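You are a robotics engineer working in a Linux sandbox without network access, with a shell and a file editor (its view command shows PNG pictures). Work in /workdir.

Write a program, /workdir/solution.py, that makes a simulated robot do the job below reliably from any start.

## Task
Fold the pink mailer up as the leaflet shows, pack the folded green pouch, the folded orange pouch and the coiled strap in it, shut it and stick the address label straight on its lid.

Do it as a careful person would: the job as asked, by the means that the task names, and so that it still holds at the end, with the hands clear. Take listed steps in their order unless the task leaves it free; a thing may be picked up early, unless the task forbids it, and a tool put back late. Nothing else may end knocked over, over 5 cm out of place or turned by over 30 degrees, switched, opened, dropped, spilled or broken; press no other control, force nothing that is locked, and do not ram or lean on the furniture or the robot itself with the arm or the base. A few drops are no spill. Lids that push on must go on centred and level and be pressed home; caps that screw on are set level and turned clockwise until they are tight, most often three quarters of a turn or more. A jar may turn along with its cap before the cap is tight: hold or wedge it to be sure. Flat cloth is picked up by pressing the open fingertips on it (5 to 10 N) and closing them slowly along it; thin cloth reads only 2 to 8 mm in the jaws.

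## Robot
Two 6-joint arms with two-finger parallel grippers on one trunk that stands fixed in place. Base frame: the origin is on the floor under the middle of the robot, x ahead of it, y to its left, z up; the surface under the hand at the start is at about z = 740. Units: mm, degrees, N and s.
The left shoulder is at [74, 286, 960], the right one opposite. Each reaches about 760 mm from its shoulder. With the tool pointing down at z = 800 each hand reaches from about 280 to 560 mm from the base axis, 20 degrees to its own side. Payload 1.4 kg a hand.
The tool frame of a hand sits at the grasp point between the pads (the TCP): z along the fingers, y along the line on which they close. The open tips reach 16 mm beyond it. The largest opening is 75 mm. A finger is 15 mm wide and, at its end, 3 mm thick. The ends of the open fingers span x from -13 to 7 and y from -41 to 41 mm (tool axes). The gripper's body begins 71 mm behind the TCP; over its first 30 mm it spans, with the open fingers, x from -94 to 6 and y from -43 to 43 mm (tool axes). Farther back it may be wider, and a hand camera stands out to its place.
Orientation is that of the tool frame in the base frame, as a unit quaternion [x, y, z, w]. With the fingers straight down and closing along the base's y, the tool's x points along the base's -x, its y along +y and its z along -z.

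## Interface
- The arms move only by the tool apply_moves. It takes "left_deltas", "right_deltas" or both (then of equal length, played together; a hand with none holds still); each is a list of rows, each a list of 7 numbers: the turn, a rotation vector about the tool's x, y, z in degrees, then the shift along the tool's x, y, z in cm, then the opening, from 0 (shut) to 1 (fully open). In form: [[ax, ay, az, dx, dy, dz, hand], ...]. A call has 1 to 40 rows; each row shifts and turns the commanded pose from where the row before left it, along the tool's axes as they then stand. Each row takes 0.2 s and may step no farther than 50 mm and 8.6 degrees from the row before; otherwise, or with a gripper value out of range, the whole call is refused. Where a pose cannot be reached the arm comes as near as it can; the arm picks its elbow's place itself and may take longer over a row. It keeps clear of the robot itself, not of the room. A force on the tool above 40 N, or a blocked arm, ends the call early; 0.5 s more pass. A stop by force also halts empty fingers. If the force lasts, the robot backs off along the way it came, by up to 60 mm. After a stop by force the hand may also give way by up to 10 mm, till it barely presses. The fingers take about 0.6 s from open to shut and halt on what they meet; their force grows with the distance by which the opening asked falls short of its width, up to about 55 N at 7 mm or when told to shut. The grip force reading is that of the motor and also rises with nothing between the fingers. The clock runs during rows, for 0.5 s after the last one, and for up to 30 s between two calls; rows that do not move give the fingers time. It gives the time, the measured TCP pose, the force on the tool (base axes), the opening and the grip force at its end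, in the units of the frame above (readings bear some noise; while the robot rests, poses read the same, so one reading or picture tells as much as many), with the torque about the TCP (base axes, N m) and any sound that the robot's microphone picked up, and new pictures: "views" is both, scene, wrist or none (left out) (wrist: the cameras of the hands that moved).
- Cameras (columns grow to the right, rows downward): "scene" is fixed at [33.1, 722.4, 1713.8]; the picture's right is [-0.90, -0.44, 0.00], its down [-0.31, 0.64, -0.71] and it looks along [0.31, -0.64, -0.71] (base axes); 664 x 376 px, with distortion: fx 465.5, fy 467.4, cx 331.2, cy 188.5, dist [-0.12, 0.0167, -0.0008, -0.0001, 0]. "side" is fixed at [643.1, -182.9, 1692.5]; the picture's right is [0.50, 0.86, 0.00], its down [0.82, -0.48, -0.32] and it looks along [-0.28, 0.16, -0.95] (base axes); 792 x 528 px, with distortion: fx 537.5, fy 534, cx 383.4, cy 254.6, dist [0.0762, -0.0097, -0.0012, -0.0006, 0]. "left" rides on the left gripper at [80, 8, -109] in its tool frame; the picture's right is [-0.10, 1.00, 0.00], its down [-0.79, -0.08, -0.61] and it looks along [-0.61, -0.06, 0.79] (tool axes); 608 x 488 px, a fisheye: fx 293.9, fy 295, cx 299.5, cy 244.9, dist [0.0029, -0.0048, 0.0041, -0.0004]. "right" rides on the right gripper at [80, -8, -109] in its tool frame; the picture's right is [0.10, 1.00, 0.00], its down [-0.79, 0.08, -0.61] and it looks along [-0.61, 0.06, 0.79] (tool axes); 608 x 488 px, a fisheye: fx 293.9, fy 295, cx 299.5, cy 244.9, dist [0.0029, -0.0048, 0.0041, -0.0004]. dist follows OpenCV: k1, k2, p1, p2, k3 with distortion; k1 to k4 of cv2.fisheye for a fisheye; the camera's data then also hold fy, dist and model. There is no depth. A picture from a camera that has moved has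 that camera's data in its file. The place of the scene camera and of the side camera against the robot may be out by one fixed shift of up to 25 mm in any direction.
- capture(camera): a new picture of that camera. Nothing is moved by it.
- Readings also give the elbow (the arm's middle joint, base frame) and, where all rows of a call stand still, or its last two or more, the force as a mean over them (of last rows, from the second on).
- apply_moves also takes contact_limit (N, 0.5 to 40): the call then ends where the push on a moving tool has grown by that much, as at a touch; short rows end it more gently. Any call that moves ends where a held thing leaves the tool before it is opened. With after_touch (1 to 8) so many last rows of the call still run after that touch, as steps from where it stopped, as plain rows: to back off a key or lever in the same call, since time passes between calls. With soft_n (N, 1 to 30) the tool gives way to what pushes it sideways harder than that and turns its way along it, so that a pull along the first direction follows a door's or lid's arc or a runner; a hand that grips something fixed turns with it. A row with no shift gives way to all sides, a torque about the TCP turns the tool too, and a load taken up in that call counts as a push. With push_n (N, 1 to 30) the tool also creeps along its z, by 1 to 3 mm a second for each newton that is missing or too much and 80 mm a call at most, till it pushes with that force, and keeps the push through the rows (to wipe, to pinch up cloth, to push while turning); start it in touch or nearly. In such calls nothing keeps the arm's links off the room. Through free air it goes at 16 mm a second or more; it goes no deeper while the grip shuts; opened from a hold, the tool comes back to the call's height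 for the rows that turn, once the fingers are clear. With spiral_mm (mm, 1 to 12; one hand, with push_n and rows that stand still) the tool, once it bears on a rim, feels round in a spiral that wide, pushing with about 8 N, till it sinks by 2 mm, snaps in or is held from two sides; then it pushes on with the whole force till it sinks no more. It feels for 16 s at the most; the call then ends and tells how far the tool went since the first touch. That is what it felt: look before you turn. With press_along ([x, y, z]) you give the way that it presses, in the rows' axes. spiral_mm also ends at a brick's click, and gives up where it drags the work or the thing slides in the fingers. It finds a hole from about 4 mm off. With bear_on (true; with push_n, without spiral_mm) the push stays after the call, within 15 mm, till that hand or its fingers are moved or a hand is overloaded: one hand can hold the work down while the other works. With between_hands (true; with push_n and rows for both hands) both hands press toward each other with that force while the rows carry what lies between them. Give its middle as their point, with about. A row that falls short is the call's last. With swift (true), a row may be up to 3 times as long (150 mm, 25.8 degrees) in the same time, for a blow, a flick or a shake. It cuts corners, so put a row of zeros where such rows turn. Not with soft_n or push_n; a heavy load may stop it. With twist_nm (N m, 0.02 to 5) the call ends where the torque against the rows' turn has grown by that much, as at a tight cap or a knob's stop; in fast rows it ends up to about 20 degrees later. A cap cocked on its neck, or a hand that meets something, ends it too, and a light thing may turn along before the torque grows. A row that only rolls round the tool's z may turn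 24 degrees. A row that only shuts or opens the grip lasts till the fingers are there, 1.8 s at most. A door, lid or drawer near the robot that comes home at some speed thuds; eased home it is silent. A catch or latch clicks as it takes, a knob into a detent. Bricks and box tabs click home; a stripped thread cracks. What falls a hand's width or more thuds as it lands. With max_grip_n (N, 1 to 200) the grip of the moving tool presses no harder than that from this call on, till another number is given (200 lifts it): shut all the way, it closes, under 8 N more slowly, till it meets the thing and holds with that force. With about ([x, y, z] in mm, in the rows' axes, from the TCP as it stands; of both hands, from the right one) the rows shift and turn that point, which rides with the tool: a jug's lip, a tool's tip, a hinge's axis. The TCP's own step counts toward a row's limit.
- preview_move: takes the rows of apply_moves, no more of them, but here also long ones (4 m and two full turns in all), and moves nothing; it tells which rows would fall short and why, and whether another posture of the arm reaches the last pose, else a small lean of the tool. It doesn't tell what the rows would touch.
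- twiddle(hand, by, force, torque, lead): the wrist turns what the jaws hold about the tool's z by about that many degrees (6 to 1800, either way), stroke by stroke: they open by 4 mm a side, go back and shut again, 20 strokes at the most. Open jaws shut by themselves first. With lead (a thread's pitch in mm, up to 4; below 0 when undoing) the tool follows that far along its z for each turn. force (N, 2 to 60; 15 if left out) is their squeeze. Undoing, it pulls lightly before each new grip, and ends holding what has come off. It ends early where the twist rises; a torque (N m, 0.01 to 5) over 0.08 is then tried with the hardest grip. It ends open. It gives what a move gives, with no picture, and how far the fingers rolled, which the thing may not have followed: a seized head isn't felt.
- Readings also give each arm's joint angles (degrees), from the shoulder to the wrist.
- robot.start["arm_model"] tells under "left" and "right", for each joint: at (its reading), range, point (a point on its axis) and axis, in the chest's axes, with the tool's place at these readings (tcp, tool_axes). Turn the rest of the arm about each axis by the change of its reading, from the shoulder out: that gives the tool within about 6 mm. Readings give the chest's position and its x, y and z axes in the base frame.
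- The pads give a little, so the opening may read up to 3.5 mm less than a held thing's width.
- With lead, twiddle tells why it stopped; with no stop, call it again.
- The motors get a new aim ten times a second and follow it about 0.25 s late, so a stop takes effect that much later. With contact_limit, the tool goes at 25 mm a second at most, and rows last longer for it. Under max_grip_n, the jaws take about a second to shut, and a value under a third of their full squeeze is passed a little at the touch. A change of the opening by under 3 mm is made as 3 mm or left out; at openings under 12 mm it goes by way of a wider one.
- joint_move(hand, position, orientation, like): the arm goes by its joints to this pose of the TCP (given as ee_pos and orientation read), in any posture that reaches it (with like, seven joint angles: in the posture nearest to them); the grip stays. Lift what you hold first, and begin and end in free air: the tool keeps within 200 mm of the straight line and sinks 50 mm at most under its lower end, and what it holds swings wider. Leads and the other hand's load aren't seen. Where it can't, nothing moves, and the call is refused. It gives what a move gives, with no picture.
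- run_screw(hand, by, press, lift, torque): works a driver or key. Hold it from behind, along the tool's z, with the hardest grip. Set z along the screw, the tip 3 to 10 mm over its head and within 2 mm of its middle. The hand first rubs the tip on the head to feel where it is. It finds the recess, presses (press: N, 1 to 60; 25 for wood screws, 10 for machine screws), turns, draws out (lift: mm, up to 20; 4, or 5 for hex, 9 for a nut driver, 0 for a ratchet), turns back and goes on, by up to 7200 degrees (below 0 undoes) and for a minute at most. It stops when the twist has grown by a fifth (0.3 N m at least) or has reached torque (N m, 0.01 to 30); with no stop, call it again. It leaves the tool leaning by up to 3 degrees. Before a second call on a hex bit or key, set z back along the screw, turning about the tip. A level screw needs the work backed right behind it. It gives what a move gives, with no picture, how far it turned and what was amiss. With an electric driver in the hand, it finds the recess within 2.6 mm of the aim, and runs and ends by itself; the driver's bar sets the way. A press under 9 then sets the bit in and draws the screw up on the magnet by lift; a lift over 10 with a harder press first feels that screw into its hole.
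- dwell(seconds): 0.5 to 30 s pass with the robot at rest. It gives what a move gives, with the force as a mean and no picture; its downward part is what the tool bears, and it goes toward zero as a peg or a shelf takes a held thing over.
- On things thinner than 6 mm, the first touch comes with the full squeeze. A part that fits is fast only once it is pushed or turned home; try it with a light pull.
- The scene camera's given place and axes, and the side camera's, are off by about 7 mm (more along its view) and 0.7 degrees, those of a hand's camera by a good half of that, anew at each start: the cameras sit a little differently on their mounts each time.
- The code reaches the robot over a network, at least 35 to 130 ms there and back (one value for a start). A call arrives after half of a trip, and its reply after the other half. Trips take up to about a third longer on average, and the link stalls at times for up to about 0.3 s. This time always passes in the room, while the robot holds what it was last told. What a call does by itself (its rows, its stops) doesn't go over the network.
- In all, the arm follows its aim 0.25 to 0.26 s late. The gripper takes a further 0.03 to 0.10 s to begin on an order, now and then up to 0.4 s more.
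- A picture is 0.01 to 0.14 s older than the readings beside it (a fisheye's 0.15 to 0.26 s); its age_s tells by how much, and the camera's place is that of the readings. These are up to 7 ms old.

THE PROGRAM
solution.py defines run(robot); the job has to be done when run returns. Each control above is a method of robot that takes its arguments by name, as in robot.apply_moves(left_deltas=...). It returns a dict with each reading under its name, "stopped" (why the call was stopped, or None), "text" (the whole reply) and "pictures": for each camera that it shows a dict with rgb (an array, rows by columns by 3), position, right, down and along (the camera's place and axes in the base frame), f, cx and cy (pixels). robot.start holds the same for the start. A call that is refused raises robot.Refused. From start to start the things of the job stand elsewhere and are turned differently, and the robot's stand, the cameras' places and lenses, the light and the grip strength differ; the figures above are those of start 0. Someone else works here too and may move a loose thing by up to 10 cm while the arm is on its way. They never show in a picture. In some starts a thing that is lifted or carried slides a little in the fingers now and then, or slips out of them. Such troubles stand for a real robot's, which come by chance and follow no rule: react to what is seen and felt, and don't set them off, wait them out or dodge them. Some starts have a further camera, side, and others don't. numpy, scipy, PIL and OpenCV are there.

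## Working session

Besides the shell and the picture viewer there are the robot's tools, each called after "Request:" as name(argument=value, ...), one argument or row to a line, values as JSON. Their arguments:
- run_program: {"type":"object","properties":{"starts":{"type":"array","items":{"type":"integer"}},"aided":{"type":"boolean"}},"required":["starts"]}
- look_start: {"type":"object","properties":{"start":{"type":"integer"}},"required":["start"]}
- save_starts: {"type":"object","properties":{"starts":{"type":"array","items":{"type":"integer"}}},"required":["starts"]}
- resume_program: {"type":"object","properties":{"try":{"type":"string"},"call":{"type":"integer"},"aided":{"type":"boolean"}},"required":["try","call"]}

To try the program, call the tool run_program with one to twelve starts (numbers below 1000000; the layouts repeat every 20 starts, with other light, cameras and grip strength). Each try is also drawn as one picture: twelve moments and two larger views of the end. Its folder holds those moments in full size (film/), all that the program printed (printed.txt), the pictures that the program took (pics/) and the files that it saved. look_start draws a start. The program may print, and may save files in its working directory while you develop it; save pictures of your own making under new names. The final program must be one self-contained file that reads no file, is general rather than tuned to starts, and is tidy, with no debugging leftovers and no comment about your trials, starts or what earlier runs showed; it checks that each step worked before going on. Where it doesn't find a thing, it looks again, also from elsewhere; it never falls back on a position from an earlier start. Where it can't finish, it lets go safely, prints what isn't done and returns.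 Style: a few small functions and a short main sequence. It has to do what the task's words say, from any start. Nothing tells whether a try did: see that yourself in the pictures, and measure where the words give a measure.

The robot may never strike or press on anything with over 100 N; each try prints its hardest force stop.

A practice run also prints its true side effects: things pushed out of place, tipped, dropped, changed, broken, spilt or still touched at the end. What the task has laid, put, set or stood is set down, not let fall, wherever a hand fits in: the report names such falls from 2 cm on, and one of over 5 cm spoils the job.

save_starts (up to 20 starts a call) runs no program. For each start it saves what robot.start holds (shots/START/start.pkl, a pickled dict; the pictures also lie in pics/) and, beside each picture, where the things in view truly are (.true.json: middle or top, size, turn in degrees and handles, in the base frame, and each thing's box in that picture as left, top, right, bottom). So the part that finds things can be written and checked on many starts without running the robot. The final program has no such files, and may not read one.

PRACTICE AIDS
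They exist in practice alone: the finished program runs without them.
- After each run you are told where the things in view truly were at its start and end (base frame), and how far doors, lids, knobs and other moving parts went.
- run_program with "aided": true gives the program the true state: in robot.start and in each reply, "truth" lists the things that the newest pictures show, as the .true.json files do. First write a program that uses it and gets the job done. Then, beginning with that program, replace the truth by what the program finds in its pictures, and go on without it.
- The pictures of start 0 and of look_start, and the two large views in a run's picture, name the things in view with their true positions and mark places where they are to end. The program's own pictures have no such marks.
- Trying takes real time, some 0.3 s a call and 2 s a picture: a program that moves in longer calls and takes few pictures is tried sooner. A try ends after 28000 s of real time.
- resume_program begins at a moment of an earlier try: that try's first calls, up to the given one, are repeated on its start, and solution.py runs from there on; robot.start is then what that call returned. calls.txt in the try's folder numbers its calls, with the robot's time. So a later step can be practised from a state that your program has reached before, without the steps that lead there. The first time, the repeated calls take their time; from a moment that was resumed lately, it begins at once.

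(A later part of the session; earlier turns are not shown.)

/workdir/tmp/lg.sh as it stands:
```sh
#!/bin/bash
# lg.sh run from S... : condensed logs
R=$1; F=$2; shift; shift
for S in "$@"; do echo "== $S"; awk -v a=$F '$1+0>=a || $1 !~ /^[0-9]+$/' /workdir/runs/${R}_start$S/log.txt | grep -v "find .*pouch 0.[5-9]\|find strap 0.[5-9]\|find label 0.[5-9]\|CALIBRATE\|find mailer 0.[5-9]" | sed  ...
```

```bash
cd /workdir; cat src/e_fold.py
```

```text
# ---------------------------------------------------------------- holding the card

def hold(job, s, u, v, force=20, inward=8, forward=28, camera=NEAR):
    """Press the card down on the table with the shut fingertips."""
    def at(z, push=0):
        return job.way(s, (u, v, CARD + z), lean(inward, forward), camera, force=(0, 0, -push))
    job.travel(s, at(88))
    job.go(s, at(12))
    job.go(s, at(0), at(0, force), speed=30)


def release(job, s, height=88):
    job.go(s, unloaded(job.arms[s].goal), raised(job.arms[s].goal, height))


def grab(job, s):
    """Hold the tray down by its front wall."""
    def at(z, gap, push=0):
        return job.way(s, (56, -56.6, z), lean(40), OUT, gap, force=(0, 0, -push))
    job.travel(s, at(95, 30))
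    job.go(s, at(42, 30))
    job.go(s, *[at(42, 0)] * 4, max_grip_n=200)
    if not 0.8 < job.gap(s) < 8:
        raise Trouble("the front wall is not between the fingers")
    job.go(s, at(42, 0, 12))


def ungrab(job, s):
    way = unloaded(job.arms[s].goal)
    job.go(s, way, way._replace(gap=36), withdrawn(way, 50)._replace(gap=36))


def curl(job, s, point, toward, camera, tilt, force=23, span=71, forward=0):
    """Lift a flap's edge: one finger presses beside its crease, the other grips the edge and tilts up."""
    def at(z, angle, gap, push=0, draw=0):
        along = rot(toward, forward) @ (toward * polar(angle)[1] - Z * polar(angle)[0])
        return job.way(s, (*point, z), along, camera, gap, -push * Z - draw * toward, -toward,
                       share=np.interp(angle, (-3.5, 2.5), (0.25, 1)))

    job.travel(s, at(70, -3.5, 75), max_grip_n=200)
    for start, end in ((-3.5, -0.5), (-4.5, -1.5), (-3.5, 0.5)):
        job.go(s, at(14, start, 75), max_grip_n=200)
        job.go(s, at(CARD, start, 75), at(CARD, start, 75, force), speed=30)
        job.go(s, *[at(CARD, a, span - 2, force, 2)._replace(gap=span - 11) for a in np.linspace(start, end, 14)], max_grip_n=8)
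        gap = job.gap(s)
        if gap > span - 9:
            job.go(s, *[at(CARD, a, gap, force)._replace(gap=span - 19) for a in (2.5, tilt)], spin=18)
            if job.gap(s) > span - 16:
                return
        job.go(s, raised(job.arms[s].goal, 0), raised(job.arms[s].goal, 14))
    raise Trouble("the fingers slid over the card's edge")


def uncurl(job, s):
    way = job.arms[s].goal._replace(gap=75)
    job.go(s, way._replace(load=way.load * 0.8), unloaded(way), raised(way, 60), max_grip_n=200)


def curl_side(job, s, tilt=33, forward=0):
    """Bend the end of a side up a little, so that a finger can get under it later."""
    near = np.clip(300 - job.box[0, 3], 0, 25)
    curl(job, s, (151, near - forward / 1.5), X, NEAR, tilt, forward=forward - near / 3)
    job.wait(1.4, s)
    uncurl(job, s)
    job.done.add(("curl", s))
    job.angles["inner", s] = 10
    job.look(s)


# ---------------------------------------------------------------- front and back walls

def wall_point(end, angle, radius, off=0):
    """(v, z) of a point this far from a wall's crease, and off its outer face."""
    v, z = WALL_FOOT + radius * polar(angle) + off * polar(angle - 90)
    return end * v, z


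def wall_force(end, angle, force):
    return 0, end * force * polar(angle + 90)[0], force * polar(angle + 90)[1]


def felt_angle(job, end):
    """A wall's angle, from the fingertip that presses on it."""
    _, v, z = job.tip(RIGHT)
    return np.degrees(np.arctan2(z - WALL_FOOT[1], end * v - WALL_FOOT[0])) % 360 - 2 * end


def press_over(job, end, at):
    """Press a wall far past upright, harder and harder, so that it springs back to upright."""
    name, angle = WALL[end], 138
    goal = 146 + 4 * sum((name, k) in job.done for k in range(3))
    for force in range(12, 30, 2):
        job.push(RIGHT, [at(angle + 2, force)] * 8, 20, 0)
        if apart(job.arms[RIGHT].true_pose(), job.arms[RIGHT].goal.pose)[0] > 24:
            raise Trouble(f"the finger slid off the {name} wall")
        angle = min(felt_angle(job, end), 156)
        if angle >= goal:
            break
    job.push(RIGHT, [at(angle, 9)], 40, 0)
    job.wait(2)
    job.done.add((name, (goal - 146) // 4))
    job.angles.update({name: 88, **{(name + " ear", s): -25 for s in job.arms}})


def walls_unsure(end):
    return {WALL[end]: (0, 130), **{(WALL[end] + " ear", s): (-50, 10) for s in (RIGHT, LEFT)}}


def back_way(job, angle, u, radius, leaning, bearing, force=0, off=0, steep=0):
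    return job.way(RIGHT, (u, *wall_point(BACK, angle, radius, off)), slant(leaning, bearing),
                   force=wall_force(BACK, angle + steep, force))


def under_lid(job, angle):
    """The finger under the tuck, lifting the back wall and the lid as one."""
    return back_way(job, angle, np.interp(angle, (5, 25), (55, 48)), 198 - max(0, angle - 60) / 3, 62, 30 - angle / 3.2,
                    min(angle / 15, 1.2), min(angle / 10, 5))


def beside_lid(job, angle):
    return [back_way(job, angle, u, radius, leaning, 30 - angle / 3.2, off=5) for u, radius, leaning in ((205, 150, 45), (150, 200, 62))]


def lift_back(job):
    """The left hand tips the back wall up by its ear; the right one gets under the tuck and lifts."""
    job.travel(RIGHT, back_way(job, 35, 190, 150, 45, 30))
    job.go(RIGHT, back_way(job, 8, 125, 195, 60, 30))
    curl(job, LEFT, (110, 48), Y, OUT, 5, span=66)
    job.go(RIGHT, back_way(job, 2, 100, 198, 62, 30), back_way(job, 3, 56, 198, 62, 30), speed=60)
    uncurl(job, LEFT)
    hold(job, LEFT, 50, max(-35, max(245, job.table.edge + 35) - job.box[0, 3]), inward=25, forward=0, camera=OUT)
    job.go(RIGHT, *[under_lid(job, a) for a in range(5, 81, 5)], speed=100)
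    job.wait(1)
    job.go(RIGHT, *[unloaded(under_lid(job, a)) for a in range(75, 24, -10)], *beside_lid(job, 28)[::-1], speed=120)
    release(job, LEFT)
    job.rest(LEFT)
    job.look(RIGHT, {"back": (0, 80)})


def bend_back(job):
    """Fold the back wall far over, with the left hand on the side that lies flat."""
    start, room = max(job.angles["back"] - 10, 10), job.box[0, 3] - 235
    hold(job, LEFT, 152, -15, inward=30, forward=0)
    job.travel(RIGHT, beside_lid(job, start + 15)[0])
    job.go(RIGHT, beside_lid(job, start)[1], unloaded(under_lid(job, start)))
    job.go(RIGHT, *[under_lid(job, a) for a in np.arange(start + 5, 96, 5)], speed=100)

    def over(angle, radius, leaning, off):
        radius = max(48, min(radius, room / -polar(angle)[0]))
        return back_way(job, angle, 10, radius, leaning, 0, 250 / radius, off)

    job.push(RIGHT, [over(105, 175, 55, 5), over(120, 150, 48, 5), over(135, 130, 42, 5)], 100, 0.6)
    job.push(RIGHT, [over(136, 100, 38, 4), over(137, 70, 34, 3), over(138, 48, 30, 3)], 60, 0.6)
    press_over(job, BACK, lambda angle, force: back_way(job, angle, 10, 48, 30, 0, force, 2, 12))
    job.go(RIGHT, *[back_way(job, *step) for step in (
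        (140, 10, 48, 30, 0, 5, 3), (125, 30, 50, 42, 0, 2, 7), (105, 50, 50, 52, 0, 1, 8), (80, 70, 50, 52, 0, 0, 10),
        (70, 120, 50, 52, 0, 0, 22), (70, 190, 80, 45, 10, 0, 22))], speed=80)
    release(job, LEFT)
    job.rest(LEFT)
    job.look(RIGHT, walls_unsure(BACK))


def shove(job, station):
    """Push the mailer forward by its back wall with both hands."""
    def both(*steps):
        forward = np.interp(job.box[0, 3], (260, 320), (20, 34))
        return {s: [job.way(s, (78, v, z), lean(24, forward), OUT, frame=box) for v, z, box in steps] for s in job.arms}
    job.move(both((15, 90, job.box), (30, 16, job.box)))
    job.move(both(*[(56, 16, blend(job.box, station, t)) for t in np.linspace(0, 1, 4)]), 50)
    job.box = station
    job.move(both((25, 20, station), (10, 90, station)))
    job.rest(LEFT)
    job.look(RIGHT, {"back": (50, 110)})


def lift_front(job):
    """Curl the front wall's edge up, then lift it on with the pad of one finger."""
    def at(angle, radius, grip=0, force=0, forward=28, depth=0):
        v, z = wall_point(FRONT, angle, radius, 1.4)
        push = force * polar(angle + 90) - grip * polar(angle)
        return job.way(RIGHT, (80, v, z), lean(np.interp(angle, (10, 70), (5, 33)), forward), OUT,
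                       np.interp(angle, (60, 100), (45, 25)), (0, -push[0], push[1]), -Y, depth)
    job.travel(RIGHT, job.way(RIGHT, (100, -60, 95), lean(0, 5), OUT, 75))
    curl(job, RIGHT, (55, -46), -Y, OUT, 15, force=22)
    job.wait(2)
    uncurl(job, RIGHT)
    job.go(RIGHT, at(60, 80, forward=10, depth=9), at(30, 78, depth=9), at(8, 70, depth=9))
    hold(job, LEFT, 24, 14, 22, 31, 14, OUT)
    job.go(RIGHT, at(8, 60, depth=9), at(8, 60, 5.5, depth=9), speed=25)
    job.go(RIGHT, *[at(a, 60, np.interp(a, (10, 55), (5.5, 0)), min(3.6, (a - 8) / 5), depth=9) for a in (12, 20, 30, 40, 50, 60)], speed=25)
    job.go(RIGHT, *[at(a, 51, 0, 4.5, 30 - (a - 60) / 8) for a in (70, 80, 90, 100)], speed=30)
    job.go(RIGHT, *[at(a, 51, 0, force, 25) for a, force in ((90, 2), (70, 0), (45, 0))], at(45, 80, forward=15), at(75, 110, forward=15), speed=60)
    release(job, LEFT)
    job.rest(LEFT)
    job.look(RIGHT, {"front": (0, 80)})


def front_way(job, s, angle, force=0, radius=48, off=2.5, steep=0, u=78, inward=34):
    along = lean(np.interp(angle, (45, 90), (20, inward)), np.interp(angle, (45, 90, 140), (24, 36, 26)))
    return job.way(s, (u, *wall_point(FRONT, angle, radius, off)), along, OUT, force=wall_force(FRONT, angle + steep, force))


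def bend_front(job):
    """Fold the front wall far over, with the left hand on the base."""
    def at(*arguments, **options):
        return front_way(job, RIGHT, *arguments, **options)
    start = min(job.angles["front"], 70)
    hold(job, LEFT, 18, 28, 19, 31, 17, OUT)
    job.travel(RIGHT, at(75, 0, 105, 14))
    job.go(RIGHT, at(start + 5, 0, 85, 16), at(start, 0, 52, 12))
    job.push(RIGHT, [at(a, min((a - start - 8) / 11, 5), 52, steep=np.interp(a, (70, 100), (0, 15)))
                     for a in np.linspace(start + 10, 135, 9)], share=0.5)
    press_over(job, FRONT, lambda angle, force: at(angle, force, off=1.5, steep=15))
    job.go(RIGHT, at(140, 5), at(120, 2), at(100), at(80), at(70), at(70, 0, 100, 10), speed=60)
    release(job, LEFT)
    job.rest(LEFT)
    job.look(RIGHT, walls_unsure(FRONT))


def fold_walls(job):
    """Fold the back wall and the front wall up."""
    for s in job.arms:
        until(job, "curl a side", lambda: ("curl", s) in job.done, curl_side, s, tries=4)
    until(job, "lift the back wall", lambda: job.angles["back"] > 18, lift_back, tries=4)
    until(job, "fold the back wall", lambda: job.angles["back"] > 76, bend_back)
    until(job, "move the mailer up", lambda: job.box[0, 3] > job.stations[1][0, 3] - 22, shove, job.stations[1])
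    until(job, "lift the front wall", lambda: job.angles["front"] > 22, lift_front, tries=4)
    until(job, "fold the front wall", lambda: job.angles["front"] > 78, bend_front)


# ---------------------------------------------------------------- ears and sides

def fold_ear(job, s, end):
    name = (WALL[end] + " ear", s)
    wall = polar(min(job.angles[WALL[end]], 90) - 2)
    up, inward = np.r_[0, end * wall[0], wall[1]], np.r_[0, -end * wall[1], wall[0]]

    def at(angle, off=5, force=0, height=20, radius=None):
        c, n = polar(angle)
        radial, onward = c * X + n * inward, c * inward - n * X
        radius = radius or np.interp(angle, (-40, 10), (52, 38))
        point = np.array([92.4, end * WALL_FOOT[0], WALL_FOOT[1]]) + height * up + radius * radial - off * onward
        if end == BACK:
            return job.way(s, point, slant(48, np.interp(angle, (-30, 0, 70, 150), (10, 15, 45, 80))), force=force * onward)
        return job.way(s, point - np.interp(angle, (110, 150), (5, 0)) * onward,
                       slant(42, np.interp(angle, (-30, 0, 50), (15, 5, -2))), OUT, force=force * onward)

    start = np.clip(job.angles[name] - 4, -48, -15)
    job.travel(s, at(start, 14, height=95, radius=90))
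    job.go(s, at(start, 16, height=30, radius=70), at(start, 16))
    job.go(s, *[at(a, 5, min(1.6, (a - start) / 15)) for a in np.linspace(start, 150, 19)], speed=70)
    job.wait(2, s)
    job.go(s, *[at(a) for a in (130, 105, 85, 65)], at(55, 15, height=80, radius=65), speed=90)
    job.angles[name] = 86
    job.done.add(name)


def ears_in(job, s):
    return all((wall + " ear", s) in job.done and job.angles[wall + " ear", s] > 45 for wall in WALL.values())


def fold_ears(job, s):
    job.look(s, {(wall + " ear", s): (-50, 90) for wall in WALL.values()})
    hold(job, -s, 38, -16, inward=6, forward=20)
    for end in (BACK, FRONT):
        if job.angles[WALL[end] + " ear", s] < 45 or (WALL[end] + " ear", s) not in job.done:
            fold_ear(job, s, end)
    release(job, -s)
    job.rest(-s)
    job.look(s, {(wall + " ear", s): (-50, 90) for wall in WALL.values()})


def true_up_walls(job, s):
    """Push the back and the front wall to upright again; their creases keep them there."""
    def back(angle, off=8, u=120, radius=125, force=0):
        return job.way(s, (u, *wall_point(BACK, angle, radius, off)), slant(58, 0), force=wall_force(BACK, angle, force))

    def front(angle, force, radius, off):
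        return front_way(job, s, angle, force, radius, off, u=70, inward=20)

    if job.angles["back"] < 88:
        start = job.angles["back"] - 5
        job.travel(s, back(100, 0, 195, 145))
        job.go(s, back(start, 12, 180), back(start, 12))
        job.go(s, back(start + 6), back(94, force=0.5), speed=60)
        job.go(s, back(84), back(82, 12, 180), back(100, 0, 195, 145))
    if job.angles["front"] < 98:
        start = min(job.angles["front"] - 8, 62)
        job.travel(s, front(start, 0, 135, 10))
        job.go(s, front(start, 0, 45, 10))
        job.go(s, front(92, 1, 45, 2), speed=40)
        job.go(s, front(78, 0, 45, 10), front(78, 0, 135, 10))
    job.angles.update(back=max(job.angles["back"], 89), front=max(job.angles["front"], 88))


def side_names(s):
    return [(name, s) for name in ("outer", "top", "inner")]


def side_point(outer, inner, radius, off):
    """(u, z) of a point on a side's inner wall, this far from its crease and off its lower face."""
    return (95.7, 1.4) + 61.1 * polar(outer) + 6.8 * polar((outer + inner) / 2) + radius * polar(inner) + off * polar(inner - 90)


def prop_side(job, s):
    """Lift a side by its curled end with the pad of one finger, so that it stays half way up."""
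    def at(outer, inner, grip=0, force=0, out=0, up=0):
        u, z = side_point(outer, inner, 59, 1.4)
        push = force * polar(inner + 90) - grip * polar(inner)
        return job.way(s, (u + out, -5, z + up), lean(20, 30), NEAR, 45, (push[0], 0, push[1]), X,
                       np.interp(inner, (8, 25, 70), (6, 9, 17)))
    hold(job, -s, 15, -3, inward=10, forward=30)
    job.travel(s, at(0, 8, out=9, up=90))
    job.go(s, at(0, 8, out=9, up=15))
    job.go(s, at(0, 8, out=9), at(0, 8), at(0, 8, 3.5), speed=25)
    job.go(s, *[at(a, b, np.interp(a, (6, 28), (3.5, 0)), min(1.2, a / 5))
                for a, b in ((2, 12), (6, 20), (12, 30), (20, 42), (30, 54), (42, 67))], speed=25)
    job.go(s, *[at(a, a + 26, 0, 1.6) for a in (55, 68, 82)], speed=50)
    job.go(s, at(60, 78), at(42, 58), at(42, 58, out=8, up=45), speed=80)
    release(job, -s)
    job.rest(-s)
    job.look(s, dict(zip(side_names(s), ((0, 70), (0, 30), (0, 45)))))
    if job.angles["outer", s] < 10 and job.angles["top", s] + job.angles["inner", s] < 12:
        curl_side(job, s, 25, 30)


def straddle(job, s, point, inward, forward, gap, force, pad):
    """Open fingers astride a side, with one fingertip at (u, z) and pushing with (u, z) newtons."""
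    R = rot(Y, inward)
    return job.way(s, np.insert(point, 1, 28), R @ rot(X, forward) @ -Z, R @ NEAR, gap, np.insert(force, 1, 0), pad)


def rolling(job, s, angle, radius, inward, forward, force=2.5):
    """One finger turns the inner wall in while the other backs the outer wall."""
    point = (95.7, 62.5) + 6.8 * polar(min(angle - 20, 175)) + radius * polar(angle) + 1.4 * polar(angle - 90)
    gap = min(75, (np.interp(angle, (140, 180), (104, 98.5)) - point[0]) / polar(inward)[0])
    return straddle(job, s, point, inward, forward, gap, force * polar(angle + 90), -X)


def raise_side(job, s):
    """Push a propped side on till its outer wall stands, then bend its top over by a push close to the crease."""
    def at(outer, inner, force=0, off=3):
        u, z = side_point(outer, inner, 40, off)
        return job.way(s, (u, 28, z), slant(56, 15 + outer / 3.5), force=force * np.insert(polar(inner + 90), 1, 0))
    outer, _, inner = np.cumsum([job.angles[name] for name in side_names(s)])
    job.travel(s, raised(at(outer, inner, off=55), 85))
    job.go(s, at(outer, inner, off=30), at(outer, inner, off=12))
    job.go(s, *[at(a, b, force) for a, b, force in np.linspace((outer, inner, 1), (90, 112, 2), 6)], speed=60)
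    for steps in (((112, 24, 52, 34, 2), (112, 9, 50, 34, 3)), ((135, 9, 48, 35, 7),), ((160, 9, 45, 37, 8),), ((190, 9, 42, 39, 9),),
                  ((190, 20, 38, 41, 4), (190, 38, 33, 43))):
        job.push(s, [rolling(job, s, *step) for step in steps], 25, 1, 25)


def raise_again(job, s):
    """Stand up a side that has been rolled over and has sprung back, with the inner finger above it."""
    def at(outer, force=0, off=1.5):
        return straddle(job, s, (95.7, 1.4) + 46 * polar(outer) + off * polar(outer - 90), 55, 32, 62, force * polar(outer + 90), X)
    job.travel(s, raised(at(45, off=35), 90))
    job.go(s, at(45, off=35), at(42, off=8))
    job.push(s, [at(a, force) for a, force in ((50, 0), (65, 1), (80, 2), (90, 2.5))], 40, 1, 25)
    job.push(s, [rolling(job, s, 185, 38, 33, 43)], 40, 1, 25)


def seat_side(job, s):
    """Pinch the rolled side, which brings its tabs over their slots, and press them home with the palm."""
    def at(z, gap, push=0):
        way = job.way(s, (97.5 - max(gap, 9) / 2, 30, z), lean(0, 47), gap=gap)
        return way._replace(load=wrench(way.pose, -push * Z, np.array([6, 0, -71])))

    clicks, holder = job.clicks, job.arms[-s].goal
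    job.push(s, [rolling(job, s, *step) for step in ((205, 41, 24, 45), (220, 45, 12, 47), (236, 48, 3, 47))] + [at(18, 36, 1)], 30, 0, 20)
    job.done.add(("rolled", s))
    job.go(-s, holder._replace(load=wrench(holder.pose, -8 * Z)))
    if job.tip(s)[2] < 34:
        job.go(s, *[at(18, gap) for gap in (32, 28, 24, 20, 16, 0, 0, 0)], speed=20)
    if 5 < job.gap(s) < 11.5:
        job.go(s, at(16, 0, 3), at(13, 0, 14), speed=15)
        for push in (15, 20, 25, 28):
            job.go(s, *[at(13, 0, push)] * 4, max_grip_n=9)
            if job.clicks > clicks + 1:
                break
        job.go(s, *[at(13, 14, min(push - 5, 16))] * 2, at(18, 30), max_grip_n=9)
    job.go(s, raised(at(18, job.arms[s].gap), 75), max_grip_n=200)
    return job.clicks > clicks


def roll_side(job, s):
    """Fold a side up, roll it over the ears and click its tabs into their slots."""
    chain, again = side_names(s), ("rolled", s) in job.done
    until(job, "lift a side", lambda: again or job.angles["outer", s] > 28, prop_side, s, tries=4)
    hold(job, -s, 38, -16, inward=6, forward=20)
    if again:
        raise_again(job, s)
    else:
        true_up_walls(job, s)
        raise_side(job, s)
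    job.angles.update(zip(chain, (50, 48, 64)))
    if seat_side(job, s):
        locked = chain + [(wall + " ear", s) for wall in WALL.values()]
        job.angles.update(dict.fromkeys(locked, 90), back=88, front=88)
        job.fixed.update(locked)
    release(job, -s)
    job.rest(-s)
    job.look(s, {} if chain[0] in job.fixed else {chain[0]: (40, 90)})


def fold_sides(job):
    """Turn the four ears in, then fold both sides up and roll them over."""
    for s in (RIGHT, LEFT):
        until(job, "fold the ears in", lambda: ears_in(job, s), fold_ears, s)
    for s in (LEFT, RIGHT):
        until(job, "roll a side over", lambda: ("inner", s) in job.fixed, roll_side, s, tries=4)
    job.fixed.update(WALL.values())
    job.angles.update(back=90, front=90)
    job.done.add("tray")
```

View /workdir/runs/081_start4/film.png

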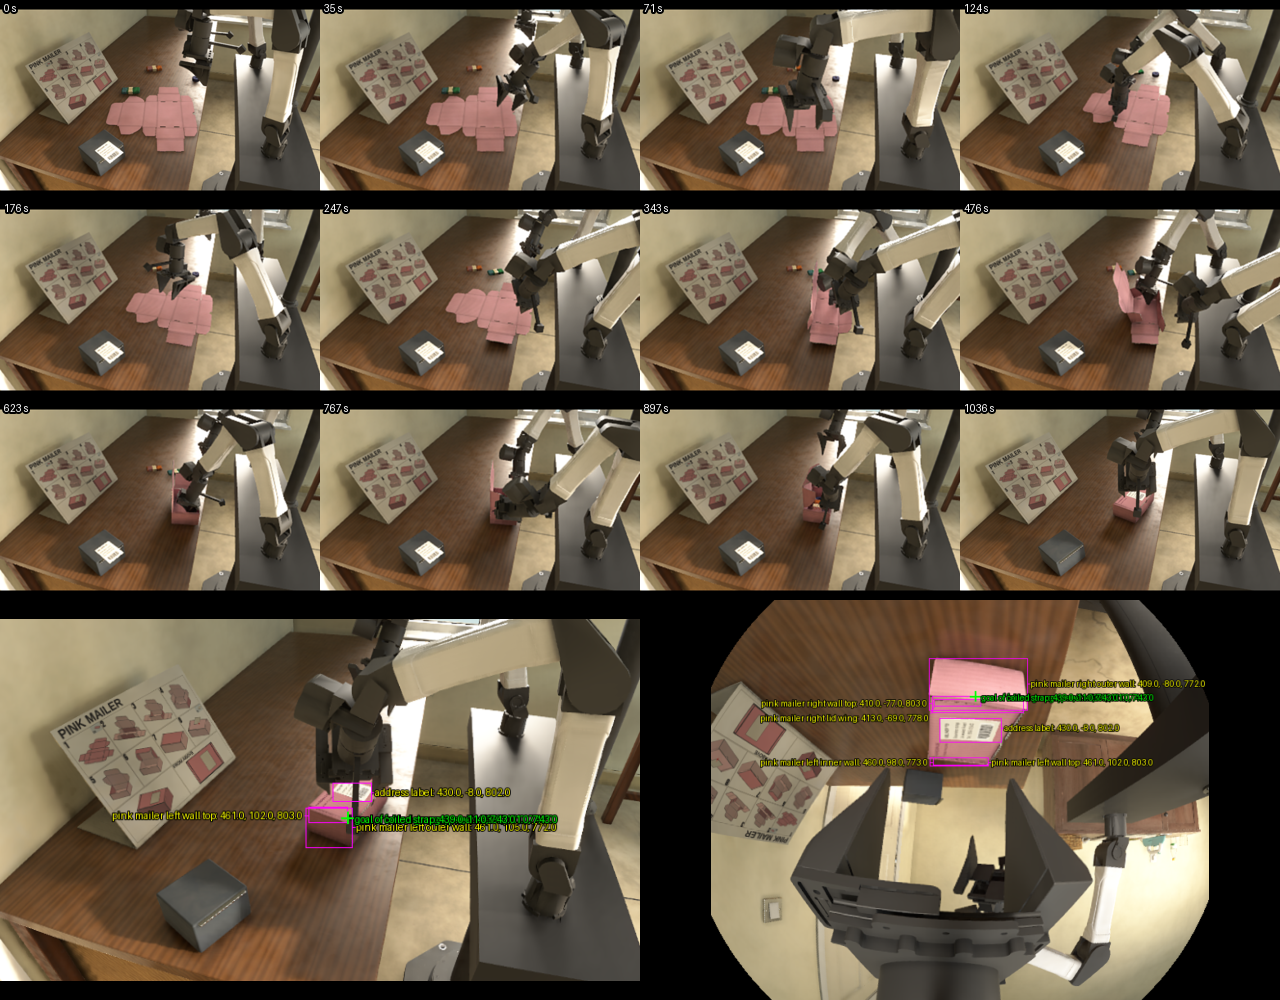

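```bash
cd /workdir; bash tmp/lg.sh 081 0 4
```

```text
== 4
377 666 PACK_ITEM green pouch
384 675 picked green pouch 0.75 (488,-325,27) err(-13,-3,-3) (488,-325,-153) (14, 10, 0, 75) 45.5
397 692 look (385,19,-82) err(5,-1,-2) Ltop=90[84] Linn=90[95]
397 692 PACK_ITEM orange pouch
404 702 picked orange pouch 0.72 (626,-341,21) err(-13,-10,-2) (626,-341,-159) (22, 10, 0, 75) 45.8
416 718 look (385,19,-82) err(5,-2,-2)
416 718 PACK_ITEM strap
422 728 picked strap 0.74 (369,-326,-154) err(6,-9,-77) (369,-326,146) (14, 0, 0, 75) 39.1
434 745 look (384,19,-82) err(5,-3,-2)
434 745 FOLD_WING -1 -> (389,16,-83) err(6,1,-2) Lwing=78[86]
448 774 FOLD_WING -1 -> (392,13,-83) err(7,0,-2) Lwing=90[95]
462 804 FOLD_WING 1 -> (391,16,-82) err(5,-3,-1) lid=-3 Rwing=93 Lwing=94
477 833 CREASE_TUCK -> (391,13,-82) err(7,-3,-2) lid=-5 tuck=59[55] Lwing=98
493 865 BEND_TUCK -> (410,10,-92) err(9,1,-3) tuck=58 Lwing=97
509 894 BEND_TUCK -> (410,10,-92) err(7,2,-2) tuck=73
524 920 SHUT_LID -> (402,9,-93) err(6,-3,-2) lid=87 tuck=90
540 947 PUSH_MAILER -> (424,7,-103) err(8,-1,-2) Lwing=90[95]
547 958 PUSH_MAILER -> (434,3,-108) err(8,1,-2) Linn=90[95]
554 968 STICK_LABEL
557 972 find label 0.47 (586,385,-116) err(9,11,-1)
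586 1031 look (434,5,-108) err(8,1,-2)
591 1036 END cpu 6 (434,5,-108) err(8,1,-2)
```

```bash
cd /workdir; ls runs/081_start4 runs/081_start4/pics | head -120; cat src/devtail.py
```

```text
runs/081_start4:
calls.txt
film
film.png
log.txt
pics
printed.txt
solution.py
start.pkl
state377.pkl
state397.pkl
state416.pkl
state434.pkl
state448.pkl
state462.pkl
state477.pkl
state493.pkl
state509.pkl
state524.pkl
state540.pkl
state547.pkl
state554.pkl
state591.pkl
trace.txt
v381_right.jpg
v381_right.pkl
v394_right.jpg
v394_right.pkl
v397_right.jpg
v397_right.pkl
v401_right.jpg
v401_right.pkl
v413_right.jpg
v413_right.pkl
v416_right.jpg
v416_right.pkl
v419_right.jpg
v419_right.pkl
v431_right.jpg
v431_right.pkl
v434_right.jpg
v434_right.pkl
v448_left.jpg
v448_left.pkl
v462_left.jpg
v462_left.pkl
v477_right.jpg
v477_right.pkl
v493_right.jpg
v493_right.pkl
v509_right.jpg
v509_right.pkl
v524_right.jpg
v524_right.pkl
v540_right.jpg
v540_right.pkl
v547_right.jpg
v547_right.pkl
v554_right.jpg
v554_right.pkl
v557_left.jpg
v557_left.pkl
v569_right.jpg
v569_right.pkl
v586_right.jpg
v586_right.pkl
v590_right.jpg
v590_right.pkl

runs/081_start4/pics:
428_right.json
428_right.png
432_right.json
432_right.png
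445_right.json
445_right.png
448_right.json
448_right.png
453_right.json
453_right.png
465_right.json
465_right.png
468_right.json
468_right.png
471_right.json
471_right.png
484_right.json
484_right.png
487_right.json
487_right.png
502_left.json
502_left.png
516_left.json
516_left.png
532_right.json
532_right.png
549_right.json
549_right.png
565_right.json
565_right.png
581_right.json
581_right.png
598_right.json
598_right.png
605_right.json
605_right.png
612_right.json
612_right.png
615_left.json
615_left.png
627_right.json
627_right.png
645_right.json
645_right.png
649_right.json
649_right.png
import functools, glob, os, pickle, sys, time, traceback, types

np.set_printoptions(precision=1, suppress=True, linewidth=250)
LOG, TRACE = open("log.txt", "w", buffering=1), open("trace.txt", "w", buffering=1)
D = types.SimpleNamespace(calls=0, truth={}, fresh={}, depth=0, job=None, stage=0, last={}, shown={})
FINE = True
TRUE_NAMES = {"green pouch": "folded green pouch", "orange pouch": "folded orange pouch", "strap": "coiled strap", "label": "address label", "mailer": "pink mailer"}


def log(*a):
    line = f"{D.calls:3d} {D.job.reading['time_s']:5.0f} " + " " * D.depth + " ".join(map(str, a))
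    print(line, file=LOG); print(line, file=TRACE)


def tname(n):
    n = n.replace('pink mailer ', ''); s = 1 if n.startswith('right ') else -1 if n.startswith('left ') else 0
    if s:
        n = n.split(' ', 1)[1]
        return ({'outer wall': 'outer', 'wall top': 'top', 'inner wall': 'inner', 'lid wing': 'wing'}.get(n, n), s)
    return {'front wall': 'front', 'back wall': 'back', 'tuck flap': 'tuck'}.get(n, n)


def short(k):
    if isinstance(k, tuple):
        return "RL"[k[1] < 0] + {'outer': 'out', 'inner': 'inn', 'front ear': 'fe', 'back ear': 'be'}.get(k[0], k[0])
    return k


def true_angles(T):
    return {tname(n): t['now'] for n, t in T.items() if 'now' in t and tname(n) in FLAT}


def true_frame(name):
    t = D.truth.get(TRUE_NAMES[name])
    return t and flat(*t['centre'][:2], t['yaw'])


def xyy(T):
    return f"({T[0,3]:.0f},{T[1,3]:.0f},{yaw_of(T):.0f})"


def state():
    job, A, fresh = D.job, true_angles(D.truth), true_angles(D.fresh)
    M = true_frame("mailer")
    text = xyy(job.box) + (" err" + xyy(inv(M) @ job.box) if M is not None else "")
    for k in CREASES:
        e, t = job.angles[k], fresh.get(k)
        now = (round(e / 3), None if t is None else round(t / 3))
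        if (abs(e) > 1 or t and abs(t) > 1) and (D.shown.get(k) != now) and not (k in job.fixed and (t is None or abs(t - e) < 5)):
            text += f" {short(k)}={e:.0f}" + ("" if t is None or abs(t - e) < 3 else f"[{t:.0f}]")
        D.shown[k] = now
    return text


def wrap(owner, name):
    def deco(f):
        old = owner[name] if isinstance(owner, dict) else getattr(owner, name)
        new = functools.wraps(old)(lambda *a, **k: f(old, *a, **k))
        owner.__setitem__(name, new) if isinstance(owner, dict) else setattr(owner, name, new)
    return deco


def caller():
    names = [f"{f.name}:{f.lineno}" for f in traceback.extract_stack() if f.name not in ("caller", "<lambda>", "_", "call", "play", "move", "go", "push", "step_log")]
    return ">".join(names[-2:]) if names[-1].split(":")[0] in ("travel", "wait", "hold", "release", "curl", "uncurl", "grab", "ungrab") else names[-1]


@wrap(Job, "call")
def _(old, job, control, **k):
    D.calls += 1
    try:
        r = old(job, control, **k)
    except Trouble:
        D.calls -= 1
        raise
    D.fresh = {t['name']: t for t in r.get('truth') or []}
    D.truth.update(D.fresh)
    extra = [l[:230] for l in r['text'].split('\n') if l and not l.startswith(('time_s', 'left_', 'right_', 'chest', 'left joints allow', 'right joints allow', 'stops so far'))]
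    if extra and control == "apply_moves":
        log("..", caller(), extra)
    if control == "apply_moves" and job.box is not None:
        text = f"{D.calls:3d} {r['time_s']:5.0f}      > {caller()}"
        for s, arm in job.arms.items():
            if arm.name + "_deltas" in k:
                T, G = inv(job.box) @ arm.true_pose(), inv(job.box) @ arm.goal.pose
                text += (f" | {arm.name[0]} {place(T, TIP).round()} e{(place(T, TIP) - place(G, TIP)).round()} {apart(T, G)[1]:.0f}d"
                         f" F{(job.box[:3, :3].T @ r[arm.name + '_ft_force']).round()} g{r[arm.name + '_finger_gap']}")
        now = {short(k): round(a, 1) if short(k)[1:] in ("top", "inn", "out") and FINE and ("roll" in caller() or "exper" in caller() or "seat" in caller() or "raise_" in caller()) else round(a) for k, a in true_angles(D.fresh).items()}
        m = D.fresh.get("pink mailer")
        if m:
            now["box"] = (round(m['centre'][0]), round(m['centre'][1]), round(m['yaw']), round(m['tilt']))
        text += " | " + " ".join(f"{k}={v}" for k, v in now.items() if D.last.get(k, 0) != v)
        D.last.update(now)
        print(text.replace(". ", " ").replace(".]", "]").replace("  ", " "), file=TRACE)
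    return r


def keep(view, tag):
    job = D.job
    picture = {k: v for k, v in view.picture.items() if k != "rgb"}
    cv2.imwrite(f"v{D.calls:03d}_{tag}.jpg", view.picture["rgb"][..., ::-1], [cv2.IMWRITE_JPEG_QUALITY, 95, cv2.IMWRITE_JPEG_SAMPLING_FACTOR, cv2.IMWRITE_JPEG_SAMPLING_FACTOR_444])
    pickle.dump(dict(picture=picture, camera=view.camera, clear=np.packbits(view.clear), box=job.box, angles=job.angles, fixed=job.fixed,
                     truth=D.truth, things=job.things, where=caller()), open(f"v{D.calls:03d}_{tag}.pkl", "wb"))


@wrap(Job, "view")
def _(old, job, s):
    view = old(job, s)
    keep(view, job.arms[s].name)
    return view


@wrap(Job, "look")
def _(old, job, *a, **k):
    old(job, *a, **k)
    log("look", state())


@wrap(Job, "let_go")
def _(old, job):
    for name, view in zip(("scene", "side"), job.fixed_views()):
        keep(view, name)
    old(job)


@wrap(globals(), "fit_outline")
def _(old, *a):
    out = old(*a)
    (log if out[4] < 0.7 or out[3] < 61 else lambda *a: print(*a, file=TRACE))("fit", out[3], round(out[4], 2), xyy(out[1]))
    return out


@wrap(globals(), "solve_errors")
def _(old, job, sightings):
    out = old(job, sightings)
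    log("solve", out[-11:], state(), *[(arm.camera @ inv(arm.mount))[:3, 3] for arm in job.arms.values()])
    return out


@wrap(globals(), "find")
def _(old, name, views, plane, radius, step, *a):
    score, T = old(name, views, plane, radius, step, *a)
    M = true_frame(name)
    D.found = f"{name} {score:.2f} {xyy(T)}" + ("" if M is None else " err" + xyy(inv(M) @ T))
    if radius > 10:
        (log if name in ("mailer", "label") or radius > 200 or score < 0.45 else lambda *a: print(*a, file=TRACE))("find", D.found)
    else:
        print("fine", D.found, file=TRACE)
    return score, T


@wrap(globals(), "choose_stations")
def _(old, job):
    old(job)
    log("stations", *map(xyy, job.stations))


@wrap(globals(), "pick")
def _(old, *a):
    frame, grip = old(*a)
    log("picked", D.found, xyy(frame), tuple(grip), D.job.gap(RIGHT))
    return frame, grip


def save():
    robot, D.job.robot = D.job.robot, None
    D.job.reading = {k: v for k, v in D.job.reading.items() if k != "pictures"}
    pickle.dump((D.job, D.stage, D.truth), open(f"state{D.calls:03d}.pkl", "wb"))
    D.job.robot = robot


def step_log(old, job, *a, **k):
    if D.depth == 0:
        save()
    log(old.__name__.upper(), *[x for x in a if isinstance(x, (int, str))])
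    D.depth += 1
    try:
        return old(job, *a, **k)
    except Trouble as trouble:
        log("TROUBLE", trouble)
        raise
    finally:
        D.depth -= 1


for _name in DEV_STEPS if "DEV_STEPS" in globals() else """calibrate set_aside slide_blank curl_side lift_back bend_back shove lift_front bend_front fold_ears prop_side roll_side seat_side
        pack_item fold_wing crease_tuck bend_tuck shut_lid push_mailer stick_label""".split():
    if _name in globals():
        wrap(globals(), _name)(step_log)


def staged(k, stage):
    @functools.wraps(stage)
    def go(job):
        D.stage = k
        save()
        if stage.__name__ == STOP:
            raise Trouble("dev stop")
        stage(job)
    return go


_module = sys.modules["sol"] = types.ModuleType("sol")
_module.__dict__.update(globals())
for _class in (Job, Arm, View, Table, Way):
    _class.__module__ = "sol"
STAGES = tuple(staged(k, stage) for k, stage in enumerate(STAGES))
_run, _Job = run, Job


def run(robot):
    global Job, STAGES
    start = int(re.search(r"start(\d+)", os.getcwd()).group(1))
    if "arm_model" in robot.start and robot.start["time_s"] < 0.05:
        pickle.dump(robot.start, open("start.pkl", "wb"))
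        D.job = _Job(robot)
        D.truth.update({t['name']: t for t in robot.start.get('truth') or []})
    else:
        for name in sorted(glob.glob(f"/workdir/runs/*_start{start}/log.txt"))[::-1] if not RESUME else ():
            calls = [int(w[0]) for w in map(str.split, open(name)) if len(w) > 2 and w[0].isdigit() and w[1].isdigit() and abs(int(w[1]) - robot.start["time_s"]) < 2]
            files = [name[:-7] + f"state{c:03d}.pkl" for c in set(calls)]
            files = [f for f in files if os.path.exists(f) and np.allclose(pickle.load(open(f, "rb"))[0].reading["right_ee_pos"], robot.start["right_ee_pos"], atol=0.6)]
            if files:
                break
        if RESUME:
            name = f"/workdir/runs/{RESUME[0]:03d}_start{start}/log.txt"
            files = [f for f in sorted(glob.glob(name[:-7] + "state*.pkl")) if int(f[-7:-4]) <= RESUME[1]][-1:]
        D.calls = RESUME[1] if RESUME else int(files[0][-7:-4])
        D.job, D.stage, D.truth = pickle.load(open(files[0], "rb"))
        first = pickle.load(open(name[:-7] + "start.pkl", "rb"))
        pickle.dump(first, open("start.pkl", "wb"))
        robot.start["pictures"] = first["pictures"]
        D.job.robot, STAGES = robot, STAGES[D.stage:]
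        if RESUME:
            job = D.job
            job.reading = robot.start
            job.call("dwell", seconds=0.5)
            for s, arm in job.arms.items():
                job.take_bearings(arm)
                arm.gap = min(75, job.gap(s))
                arm.goal = Way(arm.true_pose(), arm.gap, NO_LOAD)
        if "experiment" in globals():
            STAGES = (experiment,)
    Job = lambda robot: D.job
    t0 = time.process_time()
    try:
        _run(robot)
    except SystemExit:
        pass
    except Exception:
        log(traceback.format_exc())
        print("CRASH", traceback.format_exc()[-300:])
    save()
    log("END cpu", round(time.process_time() - t0), state() if D.job.box is not None else "")
```

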